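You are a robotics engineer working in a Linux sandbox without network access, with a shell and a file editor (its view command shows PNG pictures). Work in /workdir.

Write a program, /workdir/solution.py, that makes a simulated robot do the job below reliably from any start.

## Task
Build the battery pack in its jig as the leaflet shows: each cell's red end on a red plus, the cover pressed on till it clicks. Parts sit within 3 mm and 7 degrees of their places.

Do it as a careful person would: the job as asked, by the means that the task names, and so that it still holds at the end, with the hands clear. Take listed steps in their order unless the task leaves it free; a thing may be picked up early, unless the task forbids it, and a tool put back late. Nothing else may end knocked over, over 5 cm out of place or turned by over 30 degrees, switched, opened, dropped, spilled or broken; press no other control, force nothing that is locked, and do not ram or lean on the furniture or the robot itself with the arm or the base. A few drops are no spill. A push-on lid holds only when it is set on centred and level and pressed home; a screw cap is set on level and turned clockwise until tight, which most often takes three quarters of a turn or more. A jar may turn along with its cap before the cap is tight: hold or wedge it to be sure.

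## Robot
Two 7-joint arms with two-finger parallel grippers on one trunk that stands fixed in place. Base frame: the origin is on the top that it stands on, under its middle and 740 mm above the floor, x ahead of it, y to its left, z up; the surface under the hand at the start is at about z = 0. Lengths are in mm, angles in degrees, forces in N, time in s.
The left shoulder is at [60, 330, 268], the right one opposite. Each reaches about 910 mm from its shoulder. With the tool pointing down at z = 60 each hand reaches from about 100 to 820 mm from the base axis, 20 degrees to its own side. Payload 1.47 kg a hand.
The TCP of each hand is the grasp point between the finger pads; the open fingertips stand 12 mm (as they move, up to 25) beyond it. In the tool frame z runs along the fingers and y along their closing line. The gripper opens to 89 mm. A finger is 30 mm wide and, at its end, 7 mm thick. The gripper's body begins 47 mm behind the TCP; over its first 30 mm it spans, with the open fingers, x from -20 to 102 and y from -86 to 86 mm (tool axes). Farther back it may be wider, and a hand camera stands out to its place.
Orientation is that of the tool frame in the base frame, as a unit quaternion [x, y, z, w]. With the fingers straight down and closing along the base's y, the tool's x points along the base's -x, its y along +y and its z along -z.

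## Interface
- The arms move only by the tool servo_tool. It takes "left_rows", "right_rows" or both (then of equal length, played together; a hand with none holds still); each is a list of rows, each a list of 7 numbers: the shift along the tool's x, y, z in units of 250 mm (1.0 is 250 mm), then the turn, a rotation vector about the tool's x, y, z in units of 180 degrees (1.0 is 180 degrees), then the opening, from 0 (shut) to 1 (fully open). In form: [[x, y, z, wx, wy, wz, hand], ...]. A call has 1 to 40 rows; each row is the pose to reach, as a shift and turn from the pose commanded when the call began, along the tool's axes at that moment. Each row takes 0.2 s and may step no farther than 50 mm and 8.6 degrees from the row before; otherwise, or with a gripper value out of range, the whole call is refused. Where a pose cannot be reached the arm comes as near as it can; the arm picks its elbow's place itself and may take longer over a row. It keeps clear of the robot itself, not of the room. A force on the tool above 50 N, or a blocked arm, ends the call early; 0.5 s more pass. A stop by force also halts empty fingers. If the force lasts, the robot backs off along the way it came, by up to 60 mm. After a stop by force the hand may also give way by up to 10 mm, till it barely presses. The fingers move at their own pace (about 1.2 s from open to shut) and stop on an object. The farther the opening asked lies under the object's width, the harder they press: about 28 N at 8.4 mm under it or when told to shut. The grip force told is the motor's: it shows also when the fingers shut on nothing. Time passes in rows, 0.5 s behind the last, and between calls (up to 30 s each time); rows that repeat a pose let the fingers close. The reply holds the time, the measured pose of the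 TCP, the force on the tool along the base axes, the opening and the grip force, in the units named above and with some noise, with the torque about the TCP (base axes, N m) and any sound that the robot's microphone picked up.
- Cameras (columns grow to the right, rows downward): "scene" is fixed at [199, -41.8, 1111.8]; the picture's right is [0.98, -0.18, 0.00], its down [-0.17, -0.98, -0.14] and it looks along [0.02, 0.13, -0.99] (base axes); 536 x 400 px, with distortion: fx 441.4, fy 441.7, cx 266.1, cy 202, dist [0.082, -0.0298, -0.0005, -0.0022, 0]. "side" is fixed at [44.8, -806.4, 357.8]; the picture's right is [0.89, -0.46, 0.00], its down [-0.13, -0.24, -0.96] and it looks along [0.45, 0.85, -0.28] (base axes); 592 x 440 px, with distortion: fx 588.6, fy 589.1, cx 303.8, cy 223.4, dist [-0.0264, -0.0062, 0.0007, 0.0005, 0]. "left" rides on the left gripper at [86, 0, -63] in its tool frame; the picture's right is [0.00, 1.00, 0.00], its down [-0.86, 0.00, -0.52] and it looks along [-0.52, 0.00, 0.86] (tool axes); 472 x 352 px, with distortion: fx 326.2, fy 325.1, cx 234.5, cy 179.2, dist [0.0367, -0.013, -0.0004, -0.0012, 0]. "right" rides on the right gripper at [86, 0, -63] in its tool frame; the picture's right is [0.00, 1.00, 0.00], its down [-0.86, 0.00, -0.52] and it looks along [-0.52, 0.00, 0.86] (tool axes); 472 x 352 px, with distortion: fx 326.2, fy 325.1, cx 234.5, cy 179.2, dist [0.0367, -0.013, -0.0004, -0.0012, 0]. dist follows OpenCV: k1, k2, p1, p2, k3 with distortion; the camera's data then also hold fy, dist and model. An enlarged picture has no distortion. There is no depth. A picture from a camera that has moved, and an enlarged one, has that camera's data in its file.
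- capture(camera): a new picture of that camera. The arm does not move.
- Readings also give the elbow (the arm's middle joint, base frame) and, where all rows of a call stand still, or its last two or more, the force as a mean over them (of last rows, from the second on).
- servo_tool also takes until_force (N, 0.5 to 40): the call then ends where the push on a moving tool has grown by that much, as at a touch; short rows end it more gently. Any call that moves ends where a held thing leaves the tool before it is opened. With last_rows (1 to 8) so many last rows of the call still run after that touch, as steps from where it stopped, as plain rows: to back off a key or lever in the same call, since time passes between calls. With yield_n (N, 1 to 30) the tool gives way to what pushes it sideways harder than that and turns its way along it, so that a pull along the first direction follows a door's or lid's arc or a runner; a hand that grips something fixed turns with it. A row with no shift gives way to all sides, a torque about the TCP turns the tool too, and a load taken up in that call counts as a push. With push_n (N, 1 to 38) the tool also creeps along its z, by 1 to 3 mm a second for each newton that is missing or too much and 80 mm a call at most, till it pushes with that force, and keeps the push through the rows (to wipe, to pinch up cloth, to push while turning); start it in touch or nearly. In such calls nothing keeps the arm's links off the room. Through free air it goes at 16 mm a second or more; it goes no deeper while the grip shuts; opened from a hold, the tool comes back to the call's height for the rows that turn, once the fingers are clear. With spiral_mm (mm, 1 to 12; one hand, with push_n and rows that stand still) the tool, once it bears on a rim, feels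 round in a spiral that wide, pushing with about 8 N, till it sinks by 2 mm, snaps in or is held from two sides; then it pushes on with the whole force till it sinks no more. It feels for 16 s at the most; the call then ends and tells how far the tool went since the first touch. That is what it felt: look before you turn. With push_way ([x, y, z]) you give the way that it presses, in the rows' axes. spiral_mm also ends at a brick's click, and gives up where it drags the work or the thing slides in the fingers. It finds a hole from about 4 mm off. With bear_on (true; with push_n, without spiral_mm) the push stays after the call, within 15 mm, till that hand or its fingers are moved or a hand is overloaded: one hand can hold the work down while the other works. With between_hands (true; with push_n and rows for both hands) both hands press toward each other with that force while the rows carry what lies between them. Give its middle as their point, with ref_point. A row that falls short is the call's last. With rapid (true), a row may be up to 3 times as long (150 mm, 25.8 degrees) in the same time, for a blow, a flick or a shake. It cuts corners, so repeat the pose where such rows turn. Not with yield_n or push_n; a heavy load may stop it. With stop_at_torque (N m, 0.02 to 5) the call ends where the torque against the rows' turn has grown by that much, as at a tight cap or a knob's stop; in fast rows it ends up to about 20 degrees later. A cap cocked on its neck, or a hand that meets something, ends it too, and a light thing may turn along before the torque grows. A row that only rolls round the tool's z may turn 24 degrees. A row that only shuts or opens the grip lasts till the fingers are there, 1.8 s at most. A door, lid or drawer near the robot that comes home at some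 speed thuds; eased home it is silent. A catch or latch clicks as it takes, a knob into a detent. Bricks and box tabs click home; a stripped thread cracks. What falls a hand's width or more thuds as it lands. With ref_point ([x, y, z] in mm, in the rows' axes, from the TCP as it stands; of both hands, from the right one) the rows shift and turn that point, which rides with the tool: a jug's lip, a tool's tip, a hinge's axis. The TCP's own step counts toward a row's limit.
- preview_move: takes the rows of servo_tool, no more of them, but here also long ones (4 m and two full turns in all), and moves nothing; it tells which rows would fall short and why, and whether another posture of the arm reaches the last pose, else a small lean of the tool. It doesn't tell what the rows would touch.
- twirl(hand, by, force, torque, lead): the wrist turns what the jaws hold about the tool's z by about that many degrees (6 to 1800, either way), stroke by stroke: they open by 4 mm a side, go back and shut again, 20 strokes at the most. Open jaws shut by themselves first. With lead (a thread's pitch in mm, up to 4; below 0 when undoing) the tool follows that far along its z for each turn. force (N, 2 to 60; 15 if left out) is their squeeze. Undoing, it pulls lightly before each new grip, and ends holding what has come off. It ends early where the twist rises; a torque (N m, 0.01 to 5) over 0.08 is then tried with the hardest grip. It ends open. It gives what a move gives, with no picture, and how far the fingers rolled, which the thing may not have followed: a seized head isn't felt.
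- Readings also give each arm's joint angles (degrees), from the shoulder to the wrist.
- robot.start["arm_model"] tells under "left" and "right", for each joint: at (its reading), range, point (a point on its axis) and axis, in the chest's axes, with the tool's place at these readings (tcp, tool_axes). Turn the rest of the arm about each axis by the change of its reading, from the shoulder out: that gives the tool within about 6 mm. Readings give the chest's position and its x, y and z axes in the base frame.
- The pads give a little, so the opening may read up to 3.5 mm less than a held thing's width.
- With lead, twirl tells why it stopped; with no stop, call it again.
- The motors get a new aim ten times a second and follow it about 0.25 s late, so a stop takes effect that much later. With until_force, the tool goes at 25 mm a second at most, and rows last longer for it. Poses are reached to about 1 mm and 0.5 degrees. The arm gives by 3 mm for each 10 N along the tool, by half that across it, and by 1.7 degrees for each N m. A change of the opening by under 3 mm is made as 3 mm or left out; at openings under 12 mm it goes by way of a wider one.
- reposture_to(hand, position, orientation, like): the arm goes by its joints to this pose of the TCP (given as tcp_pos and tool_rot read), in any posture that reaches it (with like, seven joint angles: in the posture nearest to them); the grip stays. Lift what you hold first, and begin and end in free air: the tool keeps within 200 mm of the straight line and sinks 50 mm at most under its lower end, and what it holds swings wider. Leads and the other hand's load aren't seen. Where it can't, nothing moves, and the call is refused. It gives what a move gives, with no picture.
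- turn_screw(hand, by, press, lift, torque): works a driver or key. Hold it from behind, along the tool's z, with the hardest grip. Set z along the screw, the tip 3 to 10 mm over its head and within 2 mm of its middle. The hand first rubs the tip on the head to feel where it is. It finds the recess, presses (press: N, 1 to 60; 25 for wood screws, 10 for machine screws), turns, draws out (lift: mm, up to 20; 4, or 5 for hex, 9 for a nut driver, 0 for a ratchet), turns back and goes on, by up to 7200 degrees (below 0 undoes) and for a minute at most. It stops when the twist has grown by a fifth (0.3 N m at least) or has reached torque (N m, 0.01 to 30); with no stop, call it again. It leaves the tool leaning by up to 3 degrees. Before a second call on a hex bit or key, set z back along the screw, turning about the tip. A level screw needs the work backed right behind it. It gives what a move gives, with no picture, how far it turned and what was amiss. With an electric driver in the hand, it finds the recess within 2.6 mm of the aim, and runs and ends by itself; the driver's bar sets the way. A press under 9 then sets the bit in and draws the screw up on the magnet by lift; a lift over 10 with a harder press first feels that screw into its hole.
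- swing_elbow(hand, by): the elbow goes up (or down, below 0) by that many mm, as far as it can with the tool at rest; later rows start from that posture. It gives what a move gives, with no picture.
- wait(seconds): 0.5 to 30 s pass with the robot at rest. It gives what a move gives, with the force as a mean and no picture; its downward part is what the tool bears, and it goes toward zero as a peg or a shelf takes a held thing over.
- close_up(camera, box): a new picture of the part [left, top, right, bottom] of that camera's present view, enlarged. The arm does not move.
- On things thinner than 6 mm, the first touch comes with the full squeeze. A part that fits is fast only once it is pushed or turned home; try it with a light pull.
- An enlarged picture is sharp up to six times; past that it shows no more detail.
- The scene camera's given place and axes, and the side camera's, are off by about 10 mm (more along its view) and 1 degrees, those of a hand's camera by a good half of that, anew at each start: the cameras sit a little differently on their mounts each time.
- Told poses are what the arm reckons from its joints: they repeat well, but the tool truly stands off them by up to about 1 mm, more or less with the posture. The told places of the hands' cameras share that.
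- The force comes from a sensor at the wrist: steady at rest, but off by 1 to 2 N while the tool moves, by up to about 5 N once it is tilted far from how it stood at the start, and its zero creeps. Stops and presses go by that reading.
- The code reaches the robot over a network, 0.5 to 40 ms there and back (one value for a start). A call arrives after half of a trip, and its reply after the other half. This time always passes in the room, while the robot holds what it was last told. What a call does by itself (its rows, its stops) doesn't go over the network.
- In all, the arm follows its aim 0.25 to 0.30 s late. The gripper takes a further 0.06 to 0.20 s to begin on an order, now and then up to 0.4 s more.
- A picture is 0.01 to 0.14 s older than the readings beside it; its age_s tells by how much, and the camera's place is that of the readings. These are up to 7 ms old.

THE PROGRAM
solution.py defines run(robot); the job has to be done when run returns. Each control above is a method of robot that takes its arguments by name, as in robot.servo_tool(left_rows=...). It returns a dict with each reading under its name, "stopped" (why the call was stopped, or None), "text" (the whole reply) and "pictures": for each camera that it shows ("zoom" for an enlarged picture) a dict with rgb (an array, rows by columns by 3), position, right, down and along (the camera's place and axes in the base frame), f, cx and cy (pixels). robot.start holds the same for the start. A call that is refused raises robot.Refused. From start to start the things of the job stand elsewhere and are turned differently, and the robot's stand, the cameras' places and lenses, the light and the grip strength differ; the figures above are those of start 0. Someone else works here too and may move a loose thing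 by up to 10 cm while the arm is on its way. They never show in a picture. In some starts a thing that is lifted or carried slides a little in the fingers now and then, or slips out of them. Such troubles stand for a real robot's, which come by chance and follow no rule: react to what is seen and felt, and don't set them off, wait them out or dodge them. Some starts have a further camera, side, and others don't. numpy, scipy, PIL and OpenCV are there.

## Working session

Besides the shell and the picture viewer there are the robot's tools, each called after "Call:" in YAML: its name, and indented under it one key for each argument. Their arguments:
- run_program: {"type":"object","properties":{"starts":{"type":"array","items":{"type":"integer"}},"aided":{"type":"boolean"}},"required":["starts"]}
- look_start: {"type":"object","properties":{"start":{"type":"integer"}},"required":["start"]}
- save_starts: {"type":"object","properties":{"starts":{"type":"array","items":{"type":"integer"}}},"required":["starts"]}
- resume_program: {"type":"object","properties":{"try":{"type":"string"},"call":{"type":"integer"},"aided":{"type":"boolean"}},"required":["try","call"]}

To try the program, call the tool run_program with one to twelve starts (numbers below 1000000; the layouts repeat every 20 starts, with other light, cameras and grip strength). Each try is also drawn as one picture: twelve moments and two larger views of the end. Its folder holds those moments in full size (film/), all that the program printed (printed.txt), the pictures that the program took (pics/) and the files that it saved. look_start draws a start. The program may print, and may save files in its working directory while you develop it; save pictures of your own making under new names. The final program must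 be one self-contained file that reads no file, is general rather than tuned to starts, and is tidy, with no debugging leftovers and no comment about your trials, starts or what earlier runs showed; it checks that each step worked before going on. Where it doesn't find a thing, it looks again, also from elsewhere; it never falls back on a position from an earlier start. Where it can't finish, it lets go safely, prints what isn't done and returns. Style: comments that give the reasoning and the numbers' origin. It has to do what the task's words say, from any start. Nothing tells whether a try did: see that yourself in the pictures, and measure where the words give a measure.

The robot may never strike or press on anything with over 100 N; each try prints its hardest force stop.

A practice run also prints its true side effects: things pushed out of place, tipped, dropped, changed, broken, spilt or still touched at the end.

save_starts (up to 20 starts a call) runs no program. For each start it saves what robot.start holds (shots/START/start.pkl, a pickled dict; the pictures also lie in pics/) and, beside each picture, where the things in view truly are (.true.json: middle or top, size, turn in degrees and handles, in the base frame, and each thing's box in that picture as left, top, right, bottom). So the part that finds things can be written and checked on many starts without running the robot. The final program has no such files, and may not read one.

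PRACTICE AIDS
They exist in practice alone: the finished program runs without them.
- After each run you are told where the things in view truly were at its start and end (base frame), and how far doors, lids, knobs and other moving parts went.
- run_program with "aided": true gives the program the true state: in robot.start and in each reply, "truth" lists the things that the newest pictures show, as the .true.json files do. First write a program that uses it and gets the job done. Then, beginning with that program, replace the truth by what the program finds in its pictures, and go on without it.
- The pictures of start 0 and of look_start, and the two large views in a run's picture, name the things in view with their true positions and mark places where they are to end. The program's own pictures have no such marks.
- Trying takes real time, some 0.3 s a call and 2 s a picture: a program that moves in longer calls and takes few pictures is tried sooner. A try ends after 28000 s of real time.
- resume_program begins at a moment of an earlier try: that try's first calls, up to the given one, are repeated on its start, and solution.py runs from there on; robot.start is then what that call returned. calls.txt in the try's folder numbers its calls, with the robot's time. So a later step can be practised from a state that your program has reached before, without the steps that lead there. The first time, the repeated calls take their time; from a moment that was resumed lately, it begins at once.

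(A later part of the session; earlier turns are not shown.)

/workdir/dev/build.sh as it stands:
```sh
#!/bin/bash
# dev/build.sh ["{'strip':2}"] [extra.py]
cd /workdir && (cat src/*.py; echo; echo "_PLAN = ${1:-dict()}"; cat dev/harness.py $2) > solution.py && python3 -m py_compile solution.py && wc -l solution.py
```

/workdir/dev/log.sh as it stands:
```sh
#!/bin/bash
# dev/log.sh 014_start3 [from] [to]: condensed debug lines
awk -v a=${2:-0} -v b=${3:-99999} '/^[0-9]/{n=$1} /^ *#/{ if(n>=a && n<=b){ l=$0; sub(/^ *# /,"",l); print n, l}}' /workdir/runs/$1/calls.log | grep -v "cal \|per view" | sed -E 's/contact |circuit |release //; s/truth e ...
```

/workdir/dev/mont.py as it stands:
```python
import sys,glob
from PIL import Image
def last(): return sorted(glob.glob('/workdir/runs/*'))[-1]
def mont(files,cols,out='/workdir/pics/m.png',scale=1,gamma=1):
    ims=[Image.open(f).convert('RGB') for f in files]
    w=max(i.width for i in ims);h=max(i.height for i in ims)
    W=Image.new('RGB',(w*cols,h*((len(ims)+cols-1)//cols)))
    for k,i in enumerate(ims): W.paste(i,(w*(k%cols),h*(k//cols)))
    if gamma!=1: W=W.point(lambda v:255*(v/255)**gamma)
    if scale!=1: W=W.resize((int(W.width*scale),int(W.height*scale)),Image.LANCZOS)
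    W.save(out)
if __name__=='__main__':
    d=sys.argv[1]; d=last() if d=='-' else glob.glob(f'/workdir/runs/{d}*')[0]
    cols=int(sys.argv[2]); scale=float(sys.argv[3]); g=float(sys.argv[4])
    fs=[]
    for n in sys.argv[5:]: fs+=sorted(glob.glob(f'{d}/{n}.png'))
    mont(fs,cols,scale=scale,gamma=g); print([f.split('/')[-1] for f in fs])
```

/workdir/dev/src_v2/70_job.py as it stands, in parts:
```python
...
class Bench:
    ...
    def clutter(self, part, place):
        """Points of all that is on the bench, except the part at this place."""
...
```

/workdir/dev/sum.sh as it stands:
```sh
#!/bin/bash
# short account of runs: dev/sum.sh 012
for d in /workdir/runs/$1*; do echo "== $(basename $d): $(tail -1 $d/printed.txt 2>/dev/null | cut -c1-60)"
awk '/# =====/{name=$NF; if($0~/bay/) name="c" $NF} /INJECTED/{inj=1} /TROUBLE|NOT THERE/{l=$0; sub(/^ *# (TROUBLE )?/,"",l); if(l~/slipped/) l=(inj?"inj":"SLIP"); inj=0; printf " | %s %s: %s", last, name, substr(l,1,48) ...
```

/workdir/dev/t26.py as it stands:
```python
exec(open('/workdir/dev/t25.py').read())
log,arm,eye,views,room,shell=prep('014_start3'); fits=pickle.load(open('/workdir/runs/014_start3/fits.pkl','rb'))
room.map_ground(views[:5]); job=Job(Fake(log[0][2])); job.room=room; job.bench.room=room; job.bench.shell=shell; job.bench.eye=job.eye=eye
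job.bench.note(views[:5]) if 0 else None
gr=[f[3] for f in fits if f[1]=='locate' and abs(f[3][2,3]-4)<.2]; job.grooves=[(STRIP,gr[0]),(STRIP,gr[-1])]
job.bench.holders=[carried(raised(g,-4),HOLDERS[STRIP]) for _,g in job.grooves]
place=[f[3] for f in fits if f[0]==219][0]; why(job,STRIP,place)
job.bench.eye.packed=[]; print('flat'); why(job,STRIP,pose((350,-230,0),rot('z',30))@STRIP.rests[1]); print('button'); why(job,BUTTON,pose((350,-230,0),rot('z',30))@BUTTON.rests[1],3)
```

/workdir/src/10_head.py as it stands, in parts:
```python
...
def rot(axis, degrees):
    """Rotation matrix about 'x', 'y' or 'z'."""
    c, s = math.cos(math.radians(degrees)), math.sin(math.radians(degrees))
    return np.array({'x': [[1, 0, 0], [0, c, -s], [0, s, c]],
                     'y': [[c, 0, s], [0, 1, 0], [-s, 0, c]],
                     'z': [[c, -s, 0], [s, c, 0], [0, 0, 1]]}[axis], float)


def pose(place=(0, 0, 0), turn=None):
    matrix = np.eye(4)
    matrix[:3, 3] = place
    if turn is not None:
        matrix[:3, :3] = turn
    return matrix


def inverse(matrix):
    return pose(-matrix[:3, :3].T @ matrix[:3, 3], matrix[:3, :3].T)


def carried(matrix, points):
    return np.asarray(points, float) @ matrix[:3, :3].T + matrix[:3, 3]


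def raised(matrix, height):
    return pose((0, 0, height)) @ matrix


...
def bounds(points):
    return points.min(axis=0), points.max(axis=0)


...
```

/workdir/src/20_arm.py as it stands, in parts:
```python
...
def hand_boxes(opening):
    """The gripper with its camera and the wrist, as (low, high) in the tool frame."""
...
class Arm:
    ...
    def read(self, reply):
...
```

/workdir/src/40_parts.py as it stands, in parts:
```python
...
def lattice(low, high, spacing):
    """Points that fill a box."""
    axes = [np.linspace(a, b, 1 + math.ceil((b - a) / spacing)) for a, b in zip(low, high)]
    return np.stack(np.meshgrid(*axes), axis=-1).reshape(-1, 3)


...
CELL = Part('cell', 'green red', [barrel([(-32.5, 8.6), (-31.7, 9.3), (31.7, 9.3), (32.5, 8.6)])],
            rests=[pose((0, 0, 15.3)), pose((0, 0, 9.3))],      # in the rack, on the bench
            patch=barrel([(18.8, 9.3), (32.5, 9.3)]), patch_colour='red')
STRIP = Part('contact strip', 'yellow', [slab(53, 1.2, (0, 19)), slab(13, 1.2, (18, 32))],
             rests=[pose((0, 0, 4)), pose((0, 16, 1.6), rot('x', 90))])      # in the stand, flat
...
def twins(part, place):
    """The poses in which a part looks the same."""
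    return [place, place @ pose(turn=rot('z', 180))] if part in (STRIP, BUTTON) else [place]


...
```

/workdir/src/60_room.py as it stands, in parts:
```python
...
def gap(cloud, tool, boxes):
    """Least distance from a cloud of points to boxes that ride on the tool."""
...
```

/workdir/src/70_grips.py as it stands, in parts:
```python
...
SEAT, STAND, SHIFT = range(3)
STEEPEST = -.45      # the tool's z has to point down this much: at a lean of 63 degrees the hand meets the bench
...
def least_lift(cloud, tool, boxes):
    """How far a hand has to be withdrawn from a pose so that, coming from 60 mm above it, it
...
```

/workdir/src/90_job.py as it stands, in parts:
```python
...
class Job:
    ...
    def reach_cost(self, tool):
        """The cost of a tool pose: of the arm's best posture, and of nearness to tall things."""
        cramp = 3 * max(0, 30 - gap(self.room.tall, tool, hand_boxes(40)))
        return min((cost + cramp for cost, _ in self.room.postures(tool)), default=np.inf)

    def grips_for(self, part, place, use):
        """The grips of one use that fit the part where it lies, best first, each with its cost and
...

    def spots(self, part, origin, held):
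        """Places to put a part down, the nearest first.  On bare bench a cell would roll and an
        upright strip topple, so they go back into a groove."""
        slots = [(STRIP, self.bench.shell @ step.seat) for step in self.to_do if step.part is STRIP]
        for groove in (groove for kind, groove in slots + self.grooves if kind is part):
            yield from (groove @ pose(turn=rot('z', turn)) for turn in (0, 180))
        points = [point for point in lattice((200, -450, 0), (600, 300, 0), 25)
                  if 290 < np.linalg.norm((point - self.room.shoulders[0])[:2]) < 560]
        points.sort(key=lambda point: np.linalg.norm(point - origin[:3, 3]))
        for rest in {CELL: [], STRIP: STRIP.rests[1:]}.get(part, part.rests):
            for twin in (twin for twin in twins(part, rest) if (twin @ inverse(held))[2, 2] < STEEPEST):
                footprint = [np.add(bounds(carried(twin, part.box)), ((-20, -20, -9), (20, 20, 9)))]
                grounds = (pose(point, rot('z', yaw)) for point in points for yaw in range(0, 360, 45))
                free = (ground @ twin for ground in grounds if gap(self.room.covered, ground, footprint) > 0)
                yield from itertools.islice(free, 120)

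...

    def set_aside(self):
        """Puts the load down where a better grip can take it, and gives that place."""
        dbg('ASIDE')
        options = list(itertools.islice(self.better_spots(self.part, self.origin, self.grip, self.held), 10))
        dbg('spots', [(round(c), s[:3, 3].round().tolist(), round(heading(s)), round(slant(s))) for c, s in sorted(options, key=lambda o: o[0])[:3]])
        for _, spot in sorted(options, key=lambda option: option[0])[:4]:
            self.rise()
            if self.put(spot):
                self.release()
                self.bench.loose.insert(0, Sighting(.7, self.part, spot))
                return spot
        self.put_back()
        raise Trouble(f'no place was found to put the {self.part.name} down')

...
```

```bash
cd /workdir && python3 - <<'EOF'
import re
p='src/90_job.py'; s=open(p).read()
a=s.index('    def spots(self'); b=s.index('    def set_aside(self)')
s=s[:a]+'''    def spots(self, part, origin, held, upright):
        """Places to put a part down, the usual way up or else on its side, the nearest first.  On
        bare bench a cell would roll and an upright strip topple, so they go into a groove."""
        if part is CELL or part is STRIP and upright:
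            slots = [(STRIP, self.bench.shell @ step.seat) for step in self.to_do if step.part is STRIP]
            for groove in (groove for kind, groove in slots + self.grooves if kind is part):
                yield from (groove @ pose(turn=rot('z', turn)) for turn in (0, 180))
            return
        points = [point for point in lattice((200, -450, 0), (600, 300, 0), 40)
                  if 290 < np.linalg.norm((point - self.room.shoulders[0])[:2]) < 560]
        points.sort(key=lambda point: np.linalg.norm(point - origin[:3, 3]))
        for rest in part.rests[:1] if upright else part.rests[1:]:
            for twin in (twin for twin in twins(part, rest) if (twin @ inverse(held))[2, 2] < STEEPEST):
                footprint = [np.add(bounds(carried(twin, part.box)), ((-20, -20, -9), (20, 20, 9)))]
                grounds = (pose(point, rot('z', yaw)) for point in points for yaw in range(0, 360, 45))
                free = (ground @ twin for ground in grounds if gap(self.room.covered, ground, footprint) > 0)
                yield from itertools.islice(free, 64)

    def better_spots(self, part, origin, grip, held):
        """Those spots that this grip can reach and a better one can take the part from, with their costs."""
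        cloud, use = self.bench.clutter(part, origin), STAND if grip.use == SHIFT else SEAT
        for spot in self.spots(part, origin, held, upright=use == SEAT):
            tool = spot @ inverse(held)
            if (tool[2, 2] < STEEPEST and least_lift(cloud, tool, hand_boxes(grip.width + 5)) < 2.5
                    and gap(cloud, raised(spot, 12), [(part.low, part.high)]) > .5      # 12: out of a groove
                    and (reach := self.reach_cost(tool)) < np.inf and (grips := self.grips_for(part, spot, use))):
                yield reach + grips[0][0], spot

'''+s[b:]
open(p,'w').write(s)
EOF
time python3 dev/t26.py
```

```text
use 0 0 0.0s
use 1 3 0.1s
  34 w 26 slant 45 own 57 head 10 lift 6.1/7.7 [] 0.1s
  61 w 26 slant 60 own 42 head 10 lift 5.5/7.3 [(-82, [345.0, -79.0]), (-95, [273.0, -91.0])] 0.2s
  83 w 26 slant 60 own 42 head 10 lift 15.9/16.3 [(-127, [345.0, -79.0]), (-178, [273.0, -91.0])] 0.2s
use 2 11 1.1s
  -63 w 26 slant 0 own 78 head -170 lift 5.0/8.1 [(-92, [440.0, 0.0]), (-101, [440.0, -32.0])] 0.6s
  -59 w 26 slant 0 own 78 head 10 lift 5.0/8.1 [(-101, [440.0, 0.0]), (-92, [440.0, -32.0])] 0.8s
  -35 w 26 slant 15 own 63 head -170 lift 5.8/7.8 [(-83, [440.0, 0.0]), (-88, [440.0, -32.0])] 0.8s
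  -32 w 26 slant 15 own 63 head 10 lift 5.8/7.8 [(-92, [440.0, 0.0]), (-81, [440.0, -32.0])] 0.8s
flat
use 0 0 0.0s
use 1 5 0.2s
  -21 w 26 slant 30 own 60 head 120 lift 5.5/7.6 [] 0.1s
  -18 w 26 slant 30 own 60 head -60 lift 5.5/7.6 [(-126, [273.0, -91.0]), (-114, [392.0, 129.0])] 0.2s
  6 w 26 slant 45 own 45 head 120 lift 5.4/7.1 [(-99, [273.0, -91.0])] 0.1s
  16 w 26 slant 60 own 30 head 120 lift 15.2/17.0 [(-180, [345.0, -79.0]), (-140, [345.0, -79.0])] 0.2s
use 2 16 1.1s
  -85 w 32 slant 0 own 90 head 30 lift 4.2/8.2 [(-130, [344.0, -253.0]), (-130, [349.0, -264.0])] 0.4s
  -77 w 32 slant 0 own 90 head 30 lift 4.2/8.2 [(-132, [344.0, -253.0]), (-127, [349.0, -264.0])] 0.3s
  -73 w 26 slant 0 own 90 head 120 lift 4.3/8.2 [(-100, [344.0, -253.0]), (-121, [349.0, -264.0])] 0.3s
  -72 w 19 slant 0 own 90 head 30 lift 4.4/8.2 [(-132, [344.0, -253.0]), (-118, [349.0, -264.0])] 0.3s
button
use 0 0 0.0s
use 1 16 0.4s
  -61 w 26 slant 30 own 60 head 30 lift 7.1/17.7 [(-113, [360.0, -253.0]), (-153, [360.0, -253.0])] 0.3s
  -56 w 26 slant 30 own 60 head 30 lift 7.1/17.7 [(-111, [360.0, -253.0]), (-155, [360.0, -253.0])] 0.3s
  -50 w 26 slant 30 own 60 head 30 lift 1.1/12.3 [] 1.1s
use 2 16 0.8s
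  -95 w 46 slant 0 own 90 head 120 lift 0.0/10.0 [(-160, [344.0, -269.0]), (-125, [360.0, -276.0])] 0.9s
  -92 w 26 slant 0 own 90 head 30 lift 0.0/13.0 [(-161, [344.0, -269.0]), (-151, [360.0, -276.0])] 0.9s
  -90 w 26 slant 0 own 90 head 30 lift 0.0/13.0 [(-158, [344.0, -269.0]), (-150, [360.0, -276.0])] 0.9s
real	0m14.535s
user	0m14.730s
sys	0m0.108s
```

```bash
cd /workdir && rm -rf runs/012_* && dev/build.sh "dict(cell=2,strip=1,board=1,button=1,cover=1,p=.4,seed=0)"; df -h /workdir | tail -1
```

```text
1645 solution.py
/dev/vda        252G  2.5G   79G   4% /
```

Call:
run_program:
  starts: [0,1,3,5,16,19]
  aided: true

```text
start 0: the program ran to its end; ended at 902 s after 586 calls; force stops 0; side effects: none; picture: runs/015_start0/film.png
truly, at the start (base frame, mm): battery cell middle [242.0, 366.0, 15.0], turned -81.0 degrees; battery cell middle [248.0, 334.0, 15.0], turned -81.0 degrees; battery cell middle [253.0, 301.0, 15.0], turned -81.0 degrees; battery cell middle [258.0, 268.0, 15.0], turned -81.0 degrees; battery cell middle [263.0, 236.0, 15.0], turned -81.0 degrees; contact strip middle [342.0, 280.0, 20.0], turned -81.0 degrees; contact strip middle [382.0, 286.0, 20.0], turned -81.0 degrees; circuit board middle [372.0, -216.0, 7.0], turned -4.0 degrees; release button middle [158.0, -62.0, 23.0], turned 113.0 degrees; battery cover middle [142.0, -195.0, 21.0], turned -148.0 degrees; short breaker point middle [399.0, -558.0, 84.0], turned -81.0 degrees; battery leaflet middle [530.0, 93.0, 133.0], turned -88.0 degrees
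truly, at the end (base frame, mm): battery cell middle [263.0, 43.0, 19.0], turned 99.0 degrees; battery cell middle [256.0, 88.0, 19.0], turned 99.0 degrees; battery cell middle [266.0, 21.0, 19.0], turned -81.0 degrees; battery cell middle [260.0, 66.0, 19.0], turned -81.0 degrees; battery cell middle [252.0, 109.0, 19.0], turned -81.0 degrees; contact strip middle [295.0, 71.0, 26.0], turned -81.0 degrees; contact strip middle [224.0, 60.0, 26.0], turned -81.0 degrees; circuit board middle [260.0, 65.0, 37.0], turned -81.0 degrees; release button middle [248.0, 134.0, 33.0], turned 99.0 degrees; battery cover middle [258.0, 74.0, 39.0], turned -81.0 degrees; battery lower shell middle [258.0, 74.0, 22.0], turned -81.0 degrees; battery leaflet middle [530.0, 93.0, 133.0], turned -88.0 degrees
The pack is built and its cover has clicked.

start 1: the program ran to its end; ended at 1004 s after 659 calls; force stops 0; side effects: none; picture: runs/015_start1/film.png
truly, at the start (base frame, mm): battery cell middle [242.0, 216.0, 15.0], turned -81.0 degrees; battery cell middle [248.0, 184.0, 15.0], turned -81.0 degrees; battery cell middle [253.0, 151.0, 15.0], turned -81.0 degrees; battery cell middle [258.0, 118.0, 15.0], turned -81.0 degrees; battery cell middle [264.0, 86.0, 15.0], turned -81.0 degrees; contact strip middle [342.0, 130.0, 20.0], turned -81.0 degrees; contact strip middle [382.0, 136.0, 20.0], turned -81.0 degrees; circuit board middle [498.0, -396.0, 7.0], turned -78.0 degrees; release button middle [375.0, -18.0, 23.0], turned -162.0 degrees; battery cover middle [206.0, -315.0, 21.0], turned 105.0 degrees; battery leaflet middle [542.0, -24.0, 133.0], turned -91.0 degrees; battery lower shell middle [258.0, -76.0, 22.0], turned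 -81.0 degrees
truly, at the end (base frame, mm): battery cell middle [263.0, -106.0, 19.0], turned 99.0 degrees; battery cell middle [267.0, -128.0, 19.0], turned -81.0 degrees; battery cell middle [260.0, -84.0, 19.0], turned -81.0 degrees; battery cell middle [256.0, -63.0, 19.0], turned 99.0 degrees; battery cell middle [253.0, -41.0, 19.0], turned -81.0 degrees; contact strip middle [296.0, -79.0, 26.0], turned -81.0 degrees; contact strip middle [224.0, -90.0, 26.0], turned -81.0 degrees; circuit board middle [260.0, -85.0, 37.0], turned -81.0 degrees; release button middle [249.0, -16.0, 33.0], turned -81.0 degrees; battery cover middle [258.0, -76.0, 39.0], turned -81.0 degrees; battery lower shell middle [258.0, -76.0, 22.0], turned -81.0 degrees; battery leaflet middle [542.0, -24.0, 133.0], turned -91.0 degrees
The pack is built and its cover has clicked.

start 3: the program ran to its end; ended at 1154 s after 750 calls; force stops 0; side effects: none; picture: runs/015_start3/film.png
truly, at the start (base frame, mm): battery cell middle [292.0, 216.0, 15.0], turned -81.0 degrees; battery cell middle [298.0, 184.0, 15.0], turned -81.0 degrees; battery cell middle [303.0, 151.0, 15.0], turned -81.0 degrees; battery cell middle [308.0, 118.0, 15.0], turned -81.0 degrees; battery cell middle [313.0, 86.0, 15.0], turned -81.0 degrees; contact strip middle [392.0, 130.0, 20.0], turned -81.0 degrees; contact strip middle [432.0, 136.0, 20.0], turned -81.0 degrees; circuit board middle [433.0, -169.0, 7.0], turned -97.0 degrees; release button middle [175.0, -184.0, 23.0], turned 78.0 degrees; battery cover middle [232.0, -395.0, 21.0], turned 76.0 degrees; battery lower shell middle [308.0, -76.0, 22.0], turned -81.0 degrees; battery leaflet middle [608.0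, 34.0, 133.0], turned -84.0 degrees
truly, at the end (base frame, mm): battery cell middle [313.0, -106.0, 19.0], turned 98.0 degrees; battery cell middle [306.0, -63.0, 19.0], turned 99.0 degrees; battery cell middle [317.0, -129.0, 19.0], turned -81.0 degrees; battery cell middle [309.0, -84.0, 19.0], turned -81.0 degrees; battery cell middle [303.0, -41.0, 19.0], turned -81.0 degrees; contact strip middle [274.0, -91.0, 26.0], turned -81.0 degrees; contact strip middle [344.0, -79.0, 26.0], turned -81.0 degrees; circuit board middle [310.0, -84.0, 37.0], turned -81.0 degrees; release button middle [298.0, -16.0, 33.0], turned -81.0 degrees; battery cover middle [308.0, -76.0, 39.0], turned -81.0 degrees; battery lower shell middle [308.0, -76.0, 22.0], turned -81.0 degrees; battery leaflet middle [608.0, 34.0, 133.0], turned -84.0 degrees
The pack is built and its cover has clicked.

start 5: the program ran to its end; ended at 1251 s after 625 calls; force stops 0; side effects: none; picture: runs/015_start5/film.png
truly, at the start (base frame, mm): battery cell middle [243.0, 316.0, 15.0], turned -81.0 degrees; battery cell middle [248.0, 284.0, 15.0], turned -81.0 degrees; battery cell middle [253.0, 251.0, 15.0], turned -81.0 degrees; battery cell middle [258.0, 218.0, 15.0], turned -81.0 degrees; battery cell middle [263.0, 186.0, 15.0], turned -81.0 degrees; contact strip middle [342.0, 230.0, 20.0], turned -81.0 degrees; contact strip middle [382.0, 236.0, 20.0], turned -81.0 degrees; circuit board middle [463.0, -228.0, 7.0], turned 178.0 degrees; release button middle [250.0, 135.0, 23.0], turned -31.0 degrees; battery cover middle [164.0, -143.0, 21.0], turned -20.0 degrees; battery leaflet middle [552.0, 141.0, 133.0], turned -79.0 degrees; battery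 lower shell middle [258.0, 24.0, 22.0], turned -81.0 degrees
truly, at the end (base frame, mm): battery cell middle [256.0, 37.0, 19.0], turned 99.0 degrees; battery cell middle [267.0, -29.0, 19.0], turned -81.0 degrees; battery cell middle [255.0, 25.0, 34.0], turned 99.0 degrees; battery cell middle [260.0, 15.0, 19.0], turned -81.0 degrees; battery cell middle [252.0, 59.0, 19.0], turned -81.0 degrees; contact strip middle [342.0, 230.0, 20.0], turned -81.0 degrees; contact strip middle [382.0, 236.0, 20.0], turned -81.0 degrees; circuit board middle [463.0, -228.0, 7.0], turned 178.0 degrees; release button middle [250.0, 135.0, 23.0], turned -31.0 degrees; battery cover middle [164.0, -143.0, 21.0], turned -20.0 degrees; battery lower shell middle [258.0, 24.0, 22.0], turned -81.0 degrees; battery leaflet middle [552.0, 141.0, 133.0], turned -79.0 degrees
Not done: the cell in bay 4, the far contact strip, the near contact strip, the

start 16: the program ran to its end; ended at 1091 s after 736 calls; force stops 0; side effects: none; picture: runs/015_start16/film.png
truly, at the start (base frame, mm): battery cell middle [192.0, 316.0, 15.0], turned -81.0 degrees; battery cell middle [198.0, 284.0, 15.0], turned -81.0 degrees; battery cell middle [203.0, 251.0, 15.0], turned -81.0 degrees; battery cell middle [208.0, 218.0, 15.0], turned -81.0 degrees; battery cell middle [213.0, 186.0, 15.0], turned -81.0 degrees; contact strip middle [292.0, 230.0, 20.0], turned -81.0 degrees; contact strip middle [332.0, 236.0, 20.0], turned -81.0 degrees; circuit board middle [344.0, -204.0, 7.0], turned 84.0 degrees; release button middle [378.0, -332.0, 23.0], turned -117.0 degrees; battery cover middle [150.0, -189.0, 21.0], turned -42.0 degrees; battery leaflet middle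 [523.0, 46.0, 133.0], turned -84.0 degrees; battery lower shell middle [208.0, 24.0, 22.0], turned -81.0 degrees
truly, at the end (base frame, mm): battery cell middle [214.0, -7.0, 19.0], turned 99.0 degrees; battery cell middle [206.0, 37.0, 19.0], turned 99.0 degrees; battery cell middle [217.0, -29.0, 19.0], turned -81.0 degrees; battery cell middle [210.0, 15.0, 19.0], turned -81.0 degrees; battery cell middle [203.0, 59.0, 19.0], turned -81.0 degrees; contact strip middle [246.0, 21.0, 26.0], turned -81.0 degrees; contact strip middle [174.0, 10.0, 26.0], turned -81.0 degrees; circuit board middle [210.0, 15.0, 37.0], turned -81.0 degrees; release button middle [199.0, 84.0, 33.0], turned -81.0 degrees; battery cover middle [209.0, 24.0, 39.0], turned -81.0 degrees; battery lower shell middle [209.0, 24.0, 22.0], turned -81.0 degrees; battery leaflet middle [523.0, 46.0, 133.0], turned -84.0 degrees
The pack is built and its cover has clicked.

start 19: the program ran to its end; ended at 974 s after 662 calls; force stops 0; side effects: none; picture: runs/015_start19/film.png
truly, at the start (base frame, mm): battery cell middle [243.0, 366.0, 15.0], turned -81.0 degrees; battery cell middle [248.0, 334.0, 15.0], turned -81.0 degrees; battery cell middle [253.0, 301.0, 15.0], turned -81.0 degrees; battery cell middle [258.0, 268.0, 15.0], turned -81.0 degrees; battery cell middle [263.0, 236.0, 15.0], turned -81.0 degrees; contact strip middle [342.0, 280.0, 20.0], turned -81.0 degrees; contact strip middle [382.0, 286.0, 20.0], turned -81.0 degrees; circuit board middle [373.0, -290.0, 7.0], turned 55.0 degrees; release button middle [370.0, -38.0, 23.0], turned -156.0 degrees; battery cover middle [139.0, -157.0, 21.0], turned 17.0 degrees; battery leaflet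 middle [576.0, 95.0, 133.0], turned -78.0 degrees; battery lower shell middle [258.0, 74.0, 22.0], turned -81.0 degrees
truly, at the end (base frame, mm): battery cell middle [257.0, 87.0, 19.0], turned 99.0 degrees; battery cell middle [267.0, 21.0, 19.0], turned -81.0 degrees; battery cell middle [260.0, 66.0, 19.0], turned -81.0 degrees; battery cell middle [253.0, 109.0, 19.0], turned -81.0 degrees; battery cell middle [264.0, 44.0, 19.0], turned 99.0 degrees; contact strip middle [296.0, 71.0, 26.0], turned -81.0 degrees; contact strip middle [224.0, 60.0, 26.0], turned -81.0 degrees; circuit board middle [260.0, 65.0, 37.0], turned -81.0 degrees; release button middle [250.0, 135.0, 33.0], turned -81.0 degrees; battery cover middle [259.0, 74.0, 39.0], turned -81.0 degrees; battery lower shell middle [259.0, 74.0, 22.0], turned -81.0 degrees; battery leaflet middle [576.0, 95.0, 133.0], turned -78.0 degrees
The pack is built and its cover has clicked.
```

```bash
cd /workdir && dev/sum.sh 015
```

```text
== 015_start0: The pack is built and its cover has clicked.
 | 68 c1: inj | 123 c3: inj | 156 c5: NOT THERE the cell is not where it was expected (460 g1 w46.4 30) | 473 cover: inj (505 g1 w46.4 15)
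  extra:
== 015_start1: The pack is built and its cover has clicked.
 | 105 c3: SLIP | 150 c3: inj | 183 c5: NOT THERE the cell is not where it was expected | 268 c4: no loose cell was seen | 424 board: NOT THERE the circuit board is not where it was  (529 g1 w46.4 30) (543 g1 w46.4 30) | 554 cover: inj (586 g1 w46.4 30)
  extra:
== 015_start16: The pack is built and its cover has clicked.
 | 108 c3: inj | 159 c3: inj | 250 c2: SLIP (282 g1 w18.6 0) | 532 board: inj (652 g1 w46.4 15) | 666 cover: inj
  extra:
== 015_start19: The pack is built and its cover has clicked.
 | 63 c1: SLIP | 108 c1: inj | 372 strip: inj (404 g1 w26 30) | 591 cover: inj
  extra: c2 3
== 015_start3: The pack is built and its cover has clicked.
 | 64 c1: SLIP | 154 c3: inj | 187 c5: NOT THERE the cell is not where it was expected | 258 c2: SLIP | 386 strip: SLIP | 562 button: SLIP (594 g1 w12 30) | 605 button: inj (634 g1 w12 60)
  extra: c5 2
== 015_start5: Not done: the cell in bay 4, the far contact strip, the near
 | 153 c5: SLIP | 284 c4: inj | 313 c4: NOT THERE the cell is not where it was expected | 313 c4: no loose cell was seen | 339 c4: NOT THERE the cell is not where it was expected | 339 c4: no loose cell was seen | 368 c4: NOT THERE the cell is not where it was expected | 368 c4: no loose cell was seen | 397 c4: NOT THERE the cell is not where it was expected | 397 c4: no loose cell was seen | 426 c4: NOT THERE the cell is not where it was expected | 426 c4: no loose cell was seen | 452 c4: NOT THERE the cell is not where it was expected | 452 c4: no loose cell was seen | 481 c4: NOT THERE the cell is not where it was expected | 481 c4: no loose cell was seen | 510 c4: NOT THERE the cell is not where it was expected | 510 c4: no loose cell was seen | 539 c4: NOT THERE the cell is not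 where it was expected | 539 c4: no loose cell was seen | 565 c4: NOT THERE the cell is not where it was expected | 565 c4: no loose cell was seen | 594 c4: NOT THERE the cell is not where it was expected | 594 c4: no loose cell was seen | 623 c4: NOT THERE the cell is not where it was expected | 623 c4: no loose cell was seen
  extra: c1 2
```

```bash
cd /workdir && W=220 dev/log.sh 015_start5 255 345; ls runs/015_start5/fit03[0-4]*; python3 dev/mont.py 015_start5 2 1 0.8 'fit031*' 'fit033*'
```

```text
261 locate cell 0.78 2 E [-0.4 -0.2 -0.3] yaw -1.2 tilt 90
261 SEAT [-0.26 0.98 -0.74 0.66 -0. -0.21]
261 ===== the cell in bay 4
268 locate cell 0.79 1 E [0.6 -0.1 0.3] yaw -1.2 tilt 90
271 grip 0 65 0 0.0 0.00
274 near cell 0.94 [-0.78 -0.5 -0.01 -0. 0. -0.19] E [0. 0.6 0.2] yaw -1.4 tilt 90
281 hand cell 0.77 [-0.22 -0.33 0.02 -0.22 -0. -0.29] E [-0.2 0.3 0.2] yaw -1.1 tilt 90
283 INJECTED
284 TROUBLE it slipped out of the fingers
284 ===== the cell in bay 4
306 loose [board 0.66 [465, -228, 6] 177 0] [cover 0.63 [168, -143, 21] -21 0] [strip 0.52 [346, 234, 20] 98 0] [strip 0.51 [386, 240, 20] 98 0] [cell 0.38 [251, 27, 41] 98 0] [strip 0.37 [341, 226, 20] 97 0] [button 0.7
313 locate cell 0.29 7 E [0.4 0.5 -0.9] yaw -1.0 tilt 90
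313 NOT THERE the cell is not where it was expected
313 TROUBLE no loose cell was seen
313 ===== the cell in bay 4
332 loose [cover 0.62 [168, -144, 21] -21 0] [strip 0.59 [346, 228, 20] 98 0] [board 0.58 [467, -234, 6] 177 0] [strip 0.50 [384, 239, 20] 98 0] [strip 0.35 [392, 243, 20] 99 0] [cell 0.35 [251, 25, 22] 98 0] [button 0.6
339 locate cell 0.3 7 E [-0. 0.2 -1.2] yaw -0.9 tilt 90
339 NOT THERE the cell is not where it was expected
339 TROUBLE no loose cell was seen
339 ===== the cell in bay 4
runs/015_start5/fit0313_037_locate.png
runs/015_start5/fit0313_038_locate.png
runs/015_start5/fit0339_039_locate.png
runs/015_start5/fit0339_040_locate.png
['fit0313_037_locate.png', 'fit0313_038_locate.png', 'fit0339_039_locate.png', 'fit0339_040_locate.png']
```

View /workdir/pics/m.png

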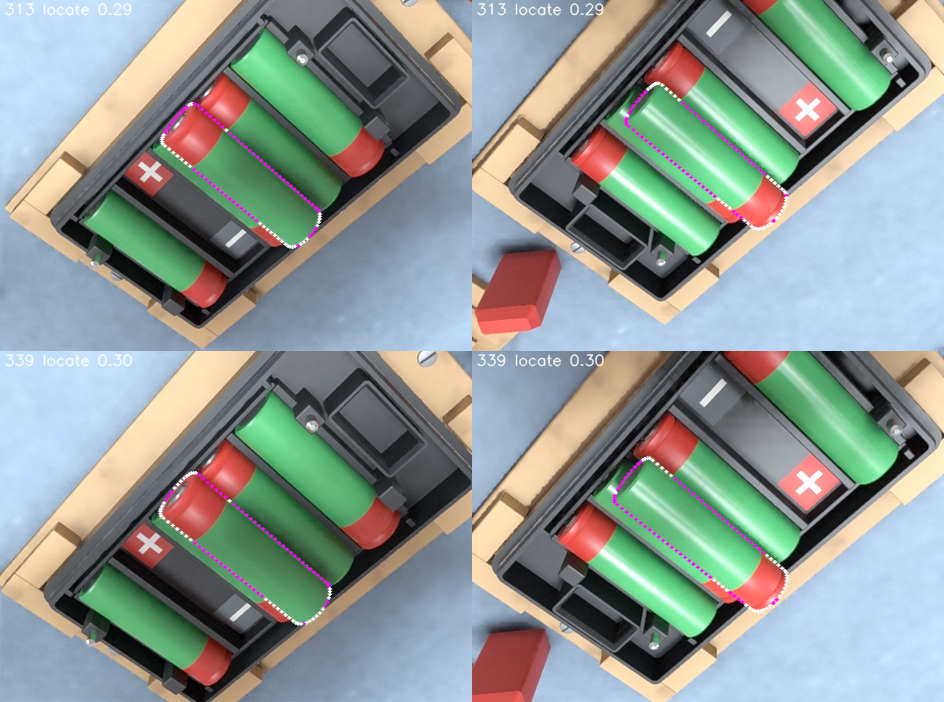

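```bash
cd /workdir && cat dev/t20.py dev/t23.py dev/t24.py | cut -c1-260
```

```text
exec(open('/workdir/dev/lib.py').read())
import time
from util import truth
PARTS=[CELL,STRIP,BOARD,BUTTON,COVER]
def prep(run):
    log,arm,eye,views=load(run)
    room=Room(arm,[arm.kinematics.shoulder,np.array([60,330,268.])])
    shell=[s for v in views[:5] if (s:=find_shell(v)) is not None][0]
    n=[i for i,v in enumerate(views) if i>=5 and v.call<40 and find_shell(v) is not None]; shell,sc=calibrate(eye,[views[i] for i in n[:4]],shell); shell,sc=calibrate(eye,[views[i] for i in n],shell)
    eye.leaflets=room.map_ground(views[:5])
    return log,arm,eye,views,room,shell
if __name__=='__main__':
  for run in sys.argv[1:]:
    log,arm,eye,views,room,shell=prep(run)
    T=truth(int(run.split('start')[1])%20); t0=time.time()
    for part in PARTS:
        good={};bad=[]
        for v in views[:5]:
            for sc,pl in sightings(part,v):
                c=carried(pl,part.middle)
                ts=[t for t in T if t['name'].endswith(part.name.split()[-1])]
                t=min(ts,key=lambda t:np.linalg.norm(c-t['centre'])); e=np.linalg.norm(c-t['centre'])
                dy=wrap(heading(pl)-t['yaw']); dy=(dy+90)%180-90 if part in(STRIP,BUTTON) else dy
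                if e<8 and abs(dy)<15 and slant(pl)<5: good.setdefault(tuple(t['centre']),[]).append(f'{sc:.2f}/{e:.0f}')
                elif sc>.4: bad.append((round(sc,2),'shell' if np.linalg.norm(c[:2]-shell[:2,3])<80 else int(e),int(slant(pl)),int(dy)))
        print(run,part.name,[' '.join(g) for g in good.values()],'BAD',str(sorted(bad,key=lambda b:-b[0])[:4]).replace('np.float64',''))
    print('time',round(time.time()-t0,1))
__name__='x'; exec(open('/workdir/dev/t20.py').read())
import re
P={p.name:p for p in PARTS}
for run in sys.argv[1:]:
    log,arm,eye,views,room,shell=prep(run)
    fits=pickle.load(open(f'/workdir/runs/{run}/fits.pkl','rb')); V={v.call:v for v in views}
    print(run,'mount',six_of(inverse(eye.told_mount)@eye.mount))
    d=[];e=[]
    for a,b,c in zip(fits,fits[1:],fits[2:]):
        if (a[1],b[1],c[1])!=('locate','near','hand'): continue
        part=P[b[2]]; t=b[4]
        d.append((carried(inverse(t)@b[3],part.middle)-carried(inverse(t)@a[3],part.middle))[1])
    print(' near-locate y',np.array(d))
    n=[i for i,v in enumerate(views) if i>=5 and v.call<40 and find_shell(v) is not None]
    for i in n:
        v=views[i]; m=find_marks(v)
        if not m: continue
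        marks,pix=map(np.array,zip(*m)); r=(v.at_height(pix,FLOOR)-carried(shell,marks)).mean(axis=0)
        print('  h %.0f'%v.tool[2,3],len(m),(v.tool[:3,:3].T@r)[:2],end=';')
    print()
    # told pose against aim at the grip
    L=open(f'/workdir/runs/{run}/calls.log').read().split('\n')
    i=[k for k,l in enumerate(L) if '# near cell' in l][0]
    print('\n'.join(l[:110] for l in L[i-2:i+10]))
__name__='x'; exec(open('/workdir/dev/t20.py').read())
from util import truth
for k in (1,2,3,4,5,16):
  for mode in ('cam','tcp'):
    log,arm,eye,views=load(f'012_start{k}')
    if mode=='tcp':
        for v in views: arm.read(log[v.call-1][2]); v.tool=arm.tool
    shell=[s for v in views[:5] if (s:=find_shell(v)) is not None][0]
    shell,sc1=calibrate(eye,views[5:9],shell); shell,sc=calibrate(eye,views[5:13],shell)
    fits=pickle.load(open(f'/workdir/runs/012_start{k}/fits.pkl','rb')); V={v.call:v for v in views}; P={p.name:p for p in PARTS}; ys=[]
    for a,b,c in zip(fits,fits[1:],fits[2:]):
        if (a[1],b[1],c[1])!=('near','hand','hand') or b[2]!='cell': continue
        v=V[c[0]]; pads=v.tool@pose((0,0,tip_reach(v.opening)-4))
        pl,s=fit(CELL,[v],c[3],(2,2,.05,.2,.05,.2),pads,reaches=(4,3,2,1.2,1.2)); ys.append(carried(inverse(v.tool)@pl,(0,0,0))[1])
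    t=[t for t in truth(k) if 'shell' in t['name']]
    print(k,mode,'scatter %.3f %.3f'%(sc1,sc),shell[:2,3],round(heading(shell),2),'mount',six_of(eye.mount)[:3],'held y',np.array(ys))
```

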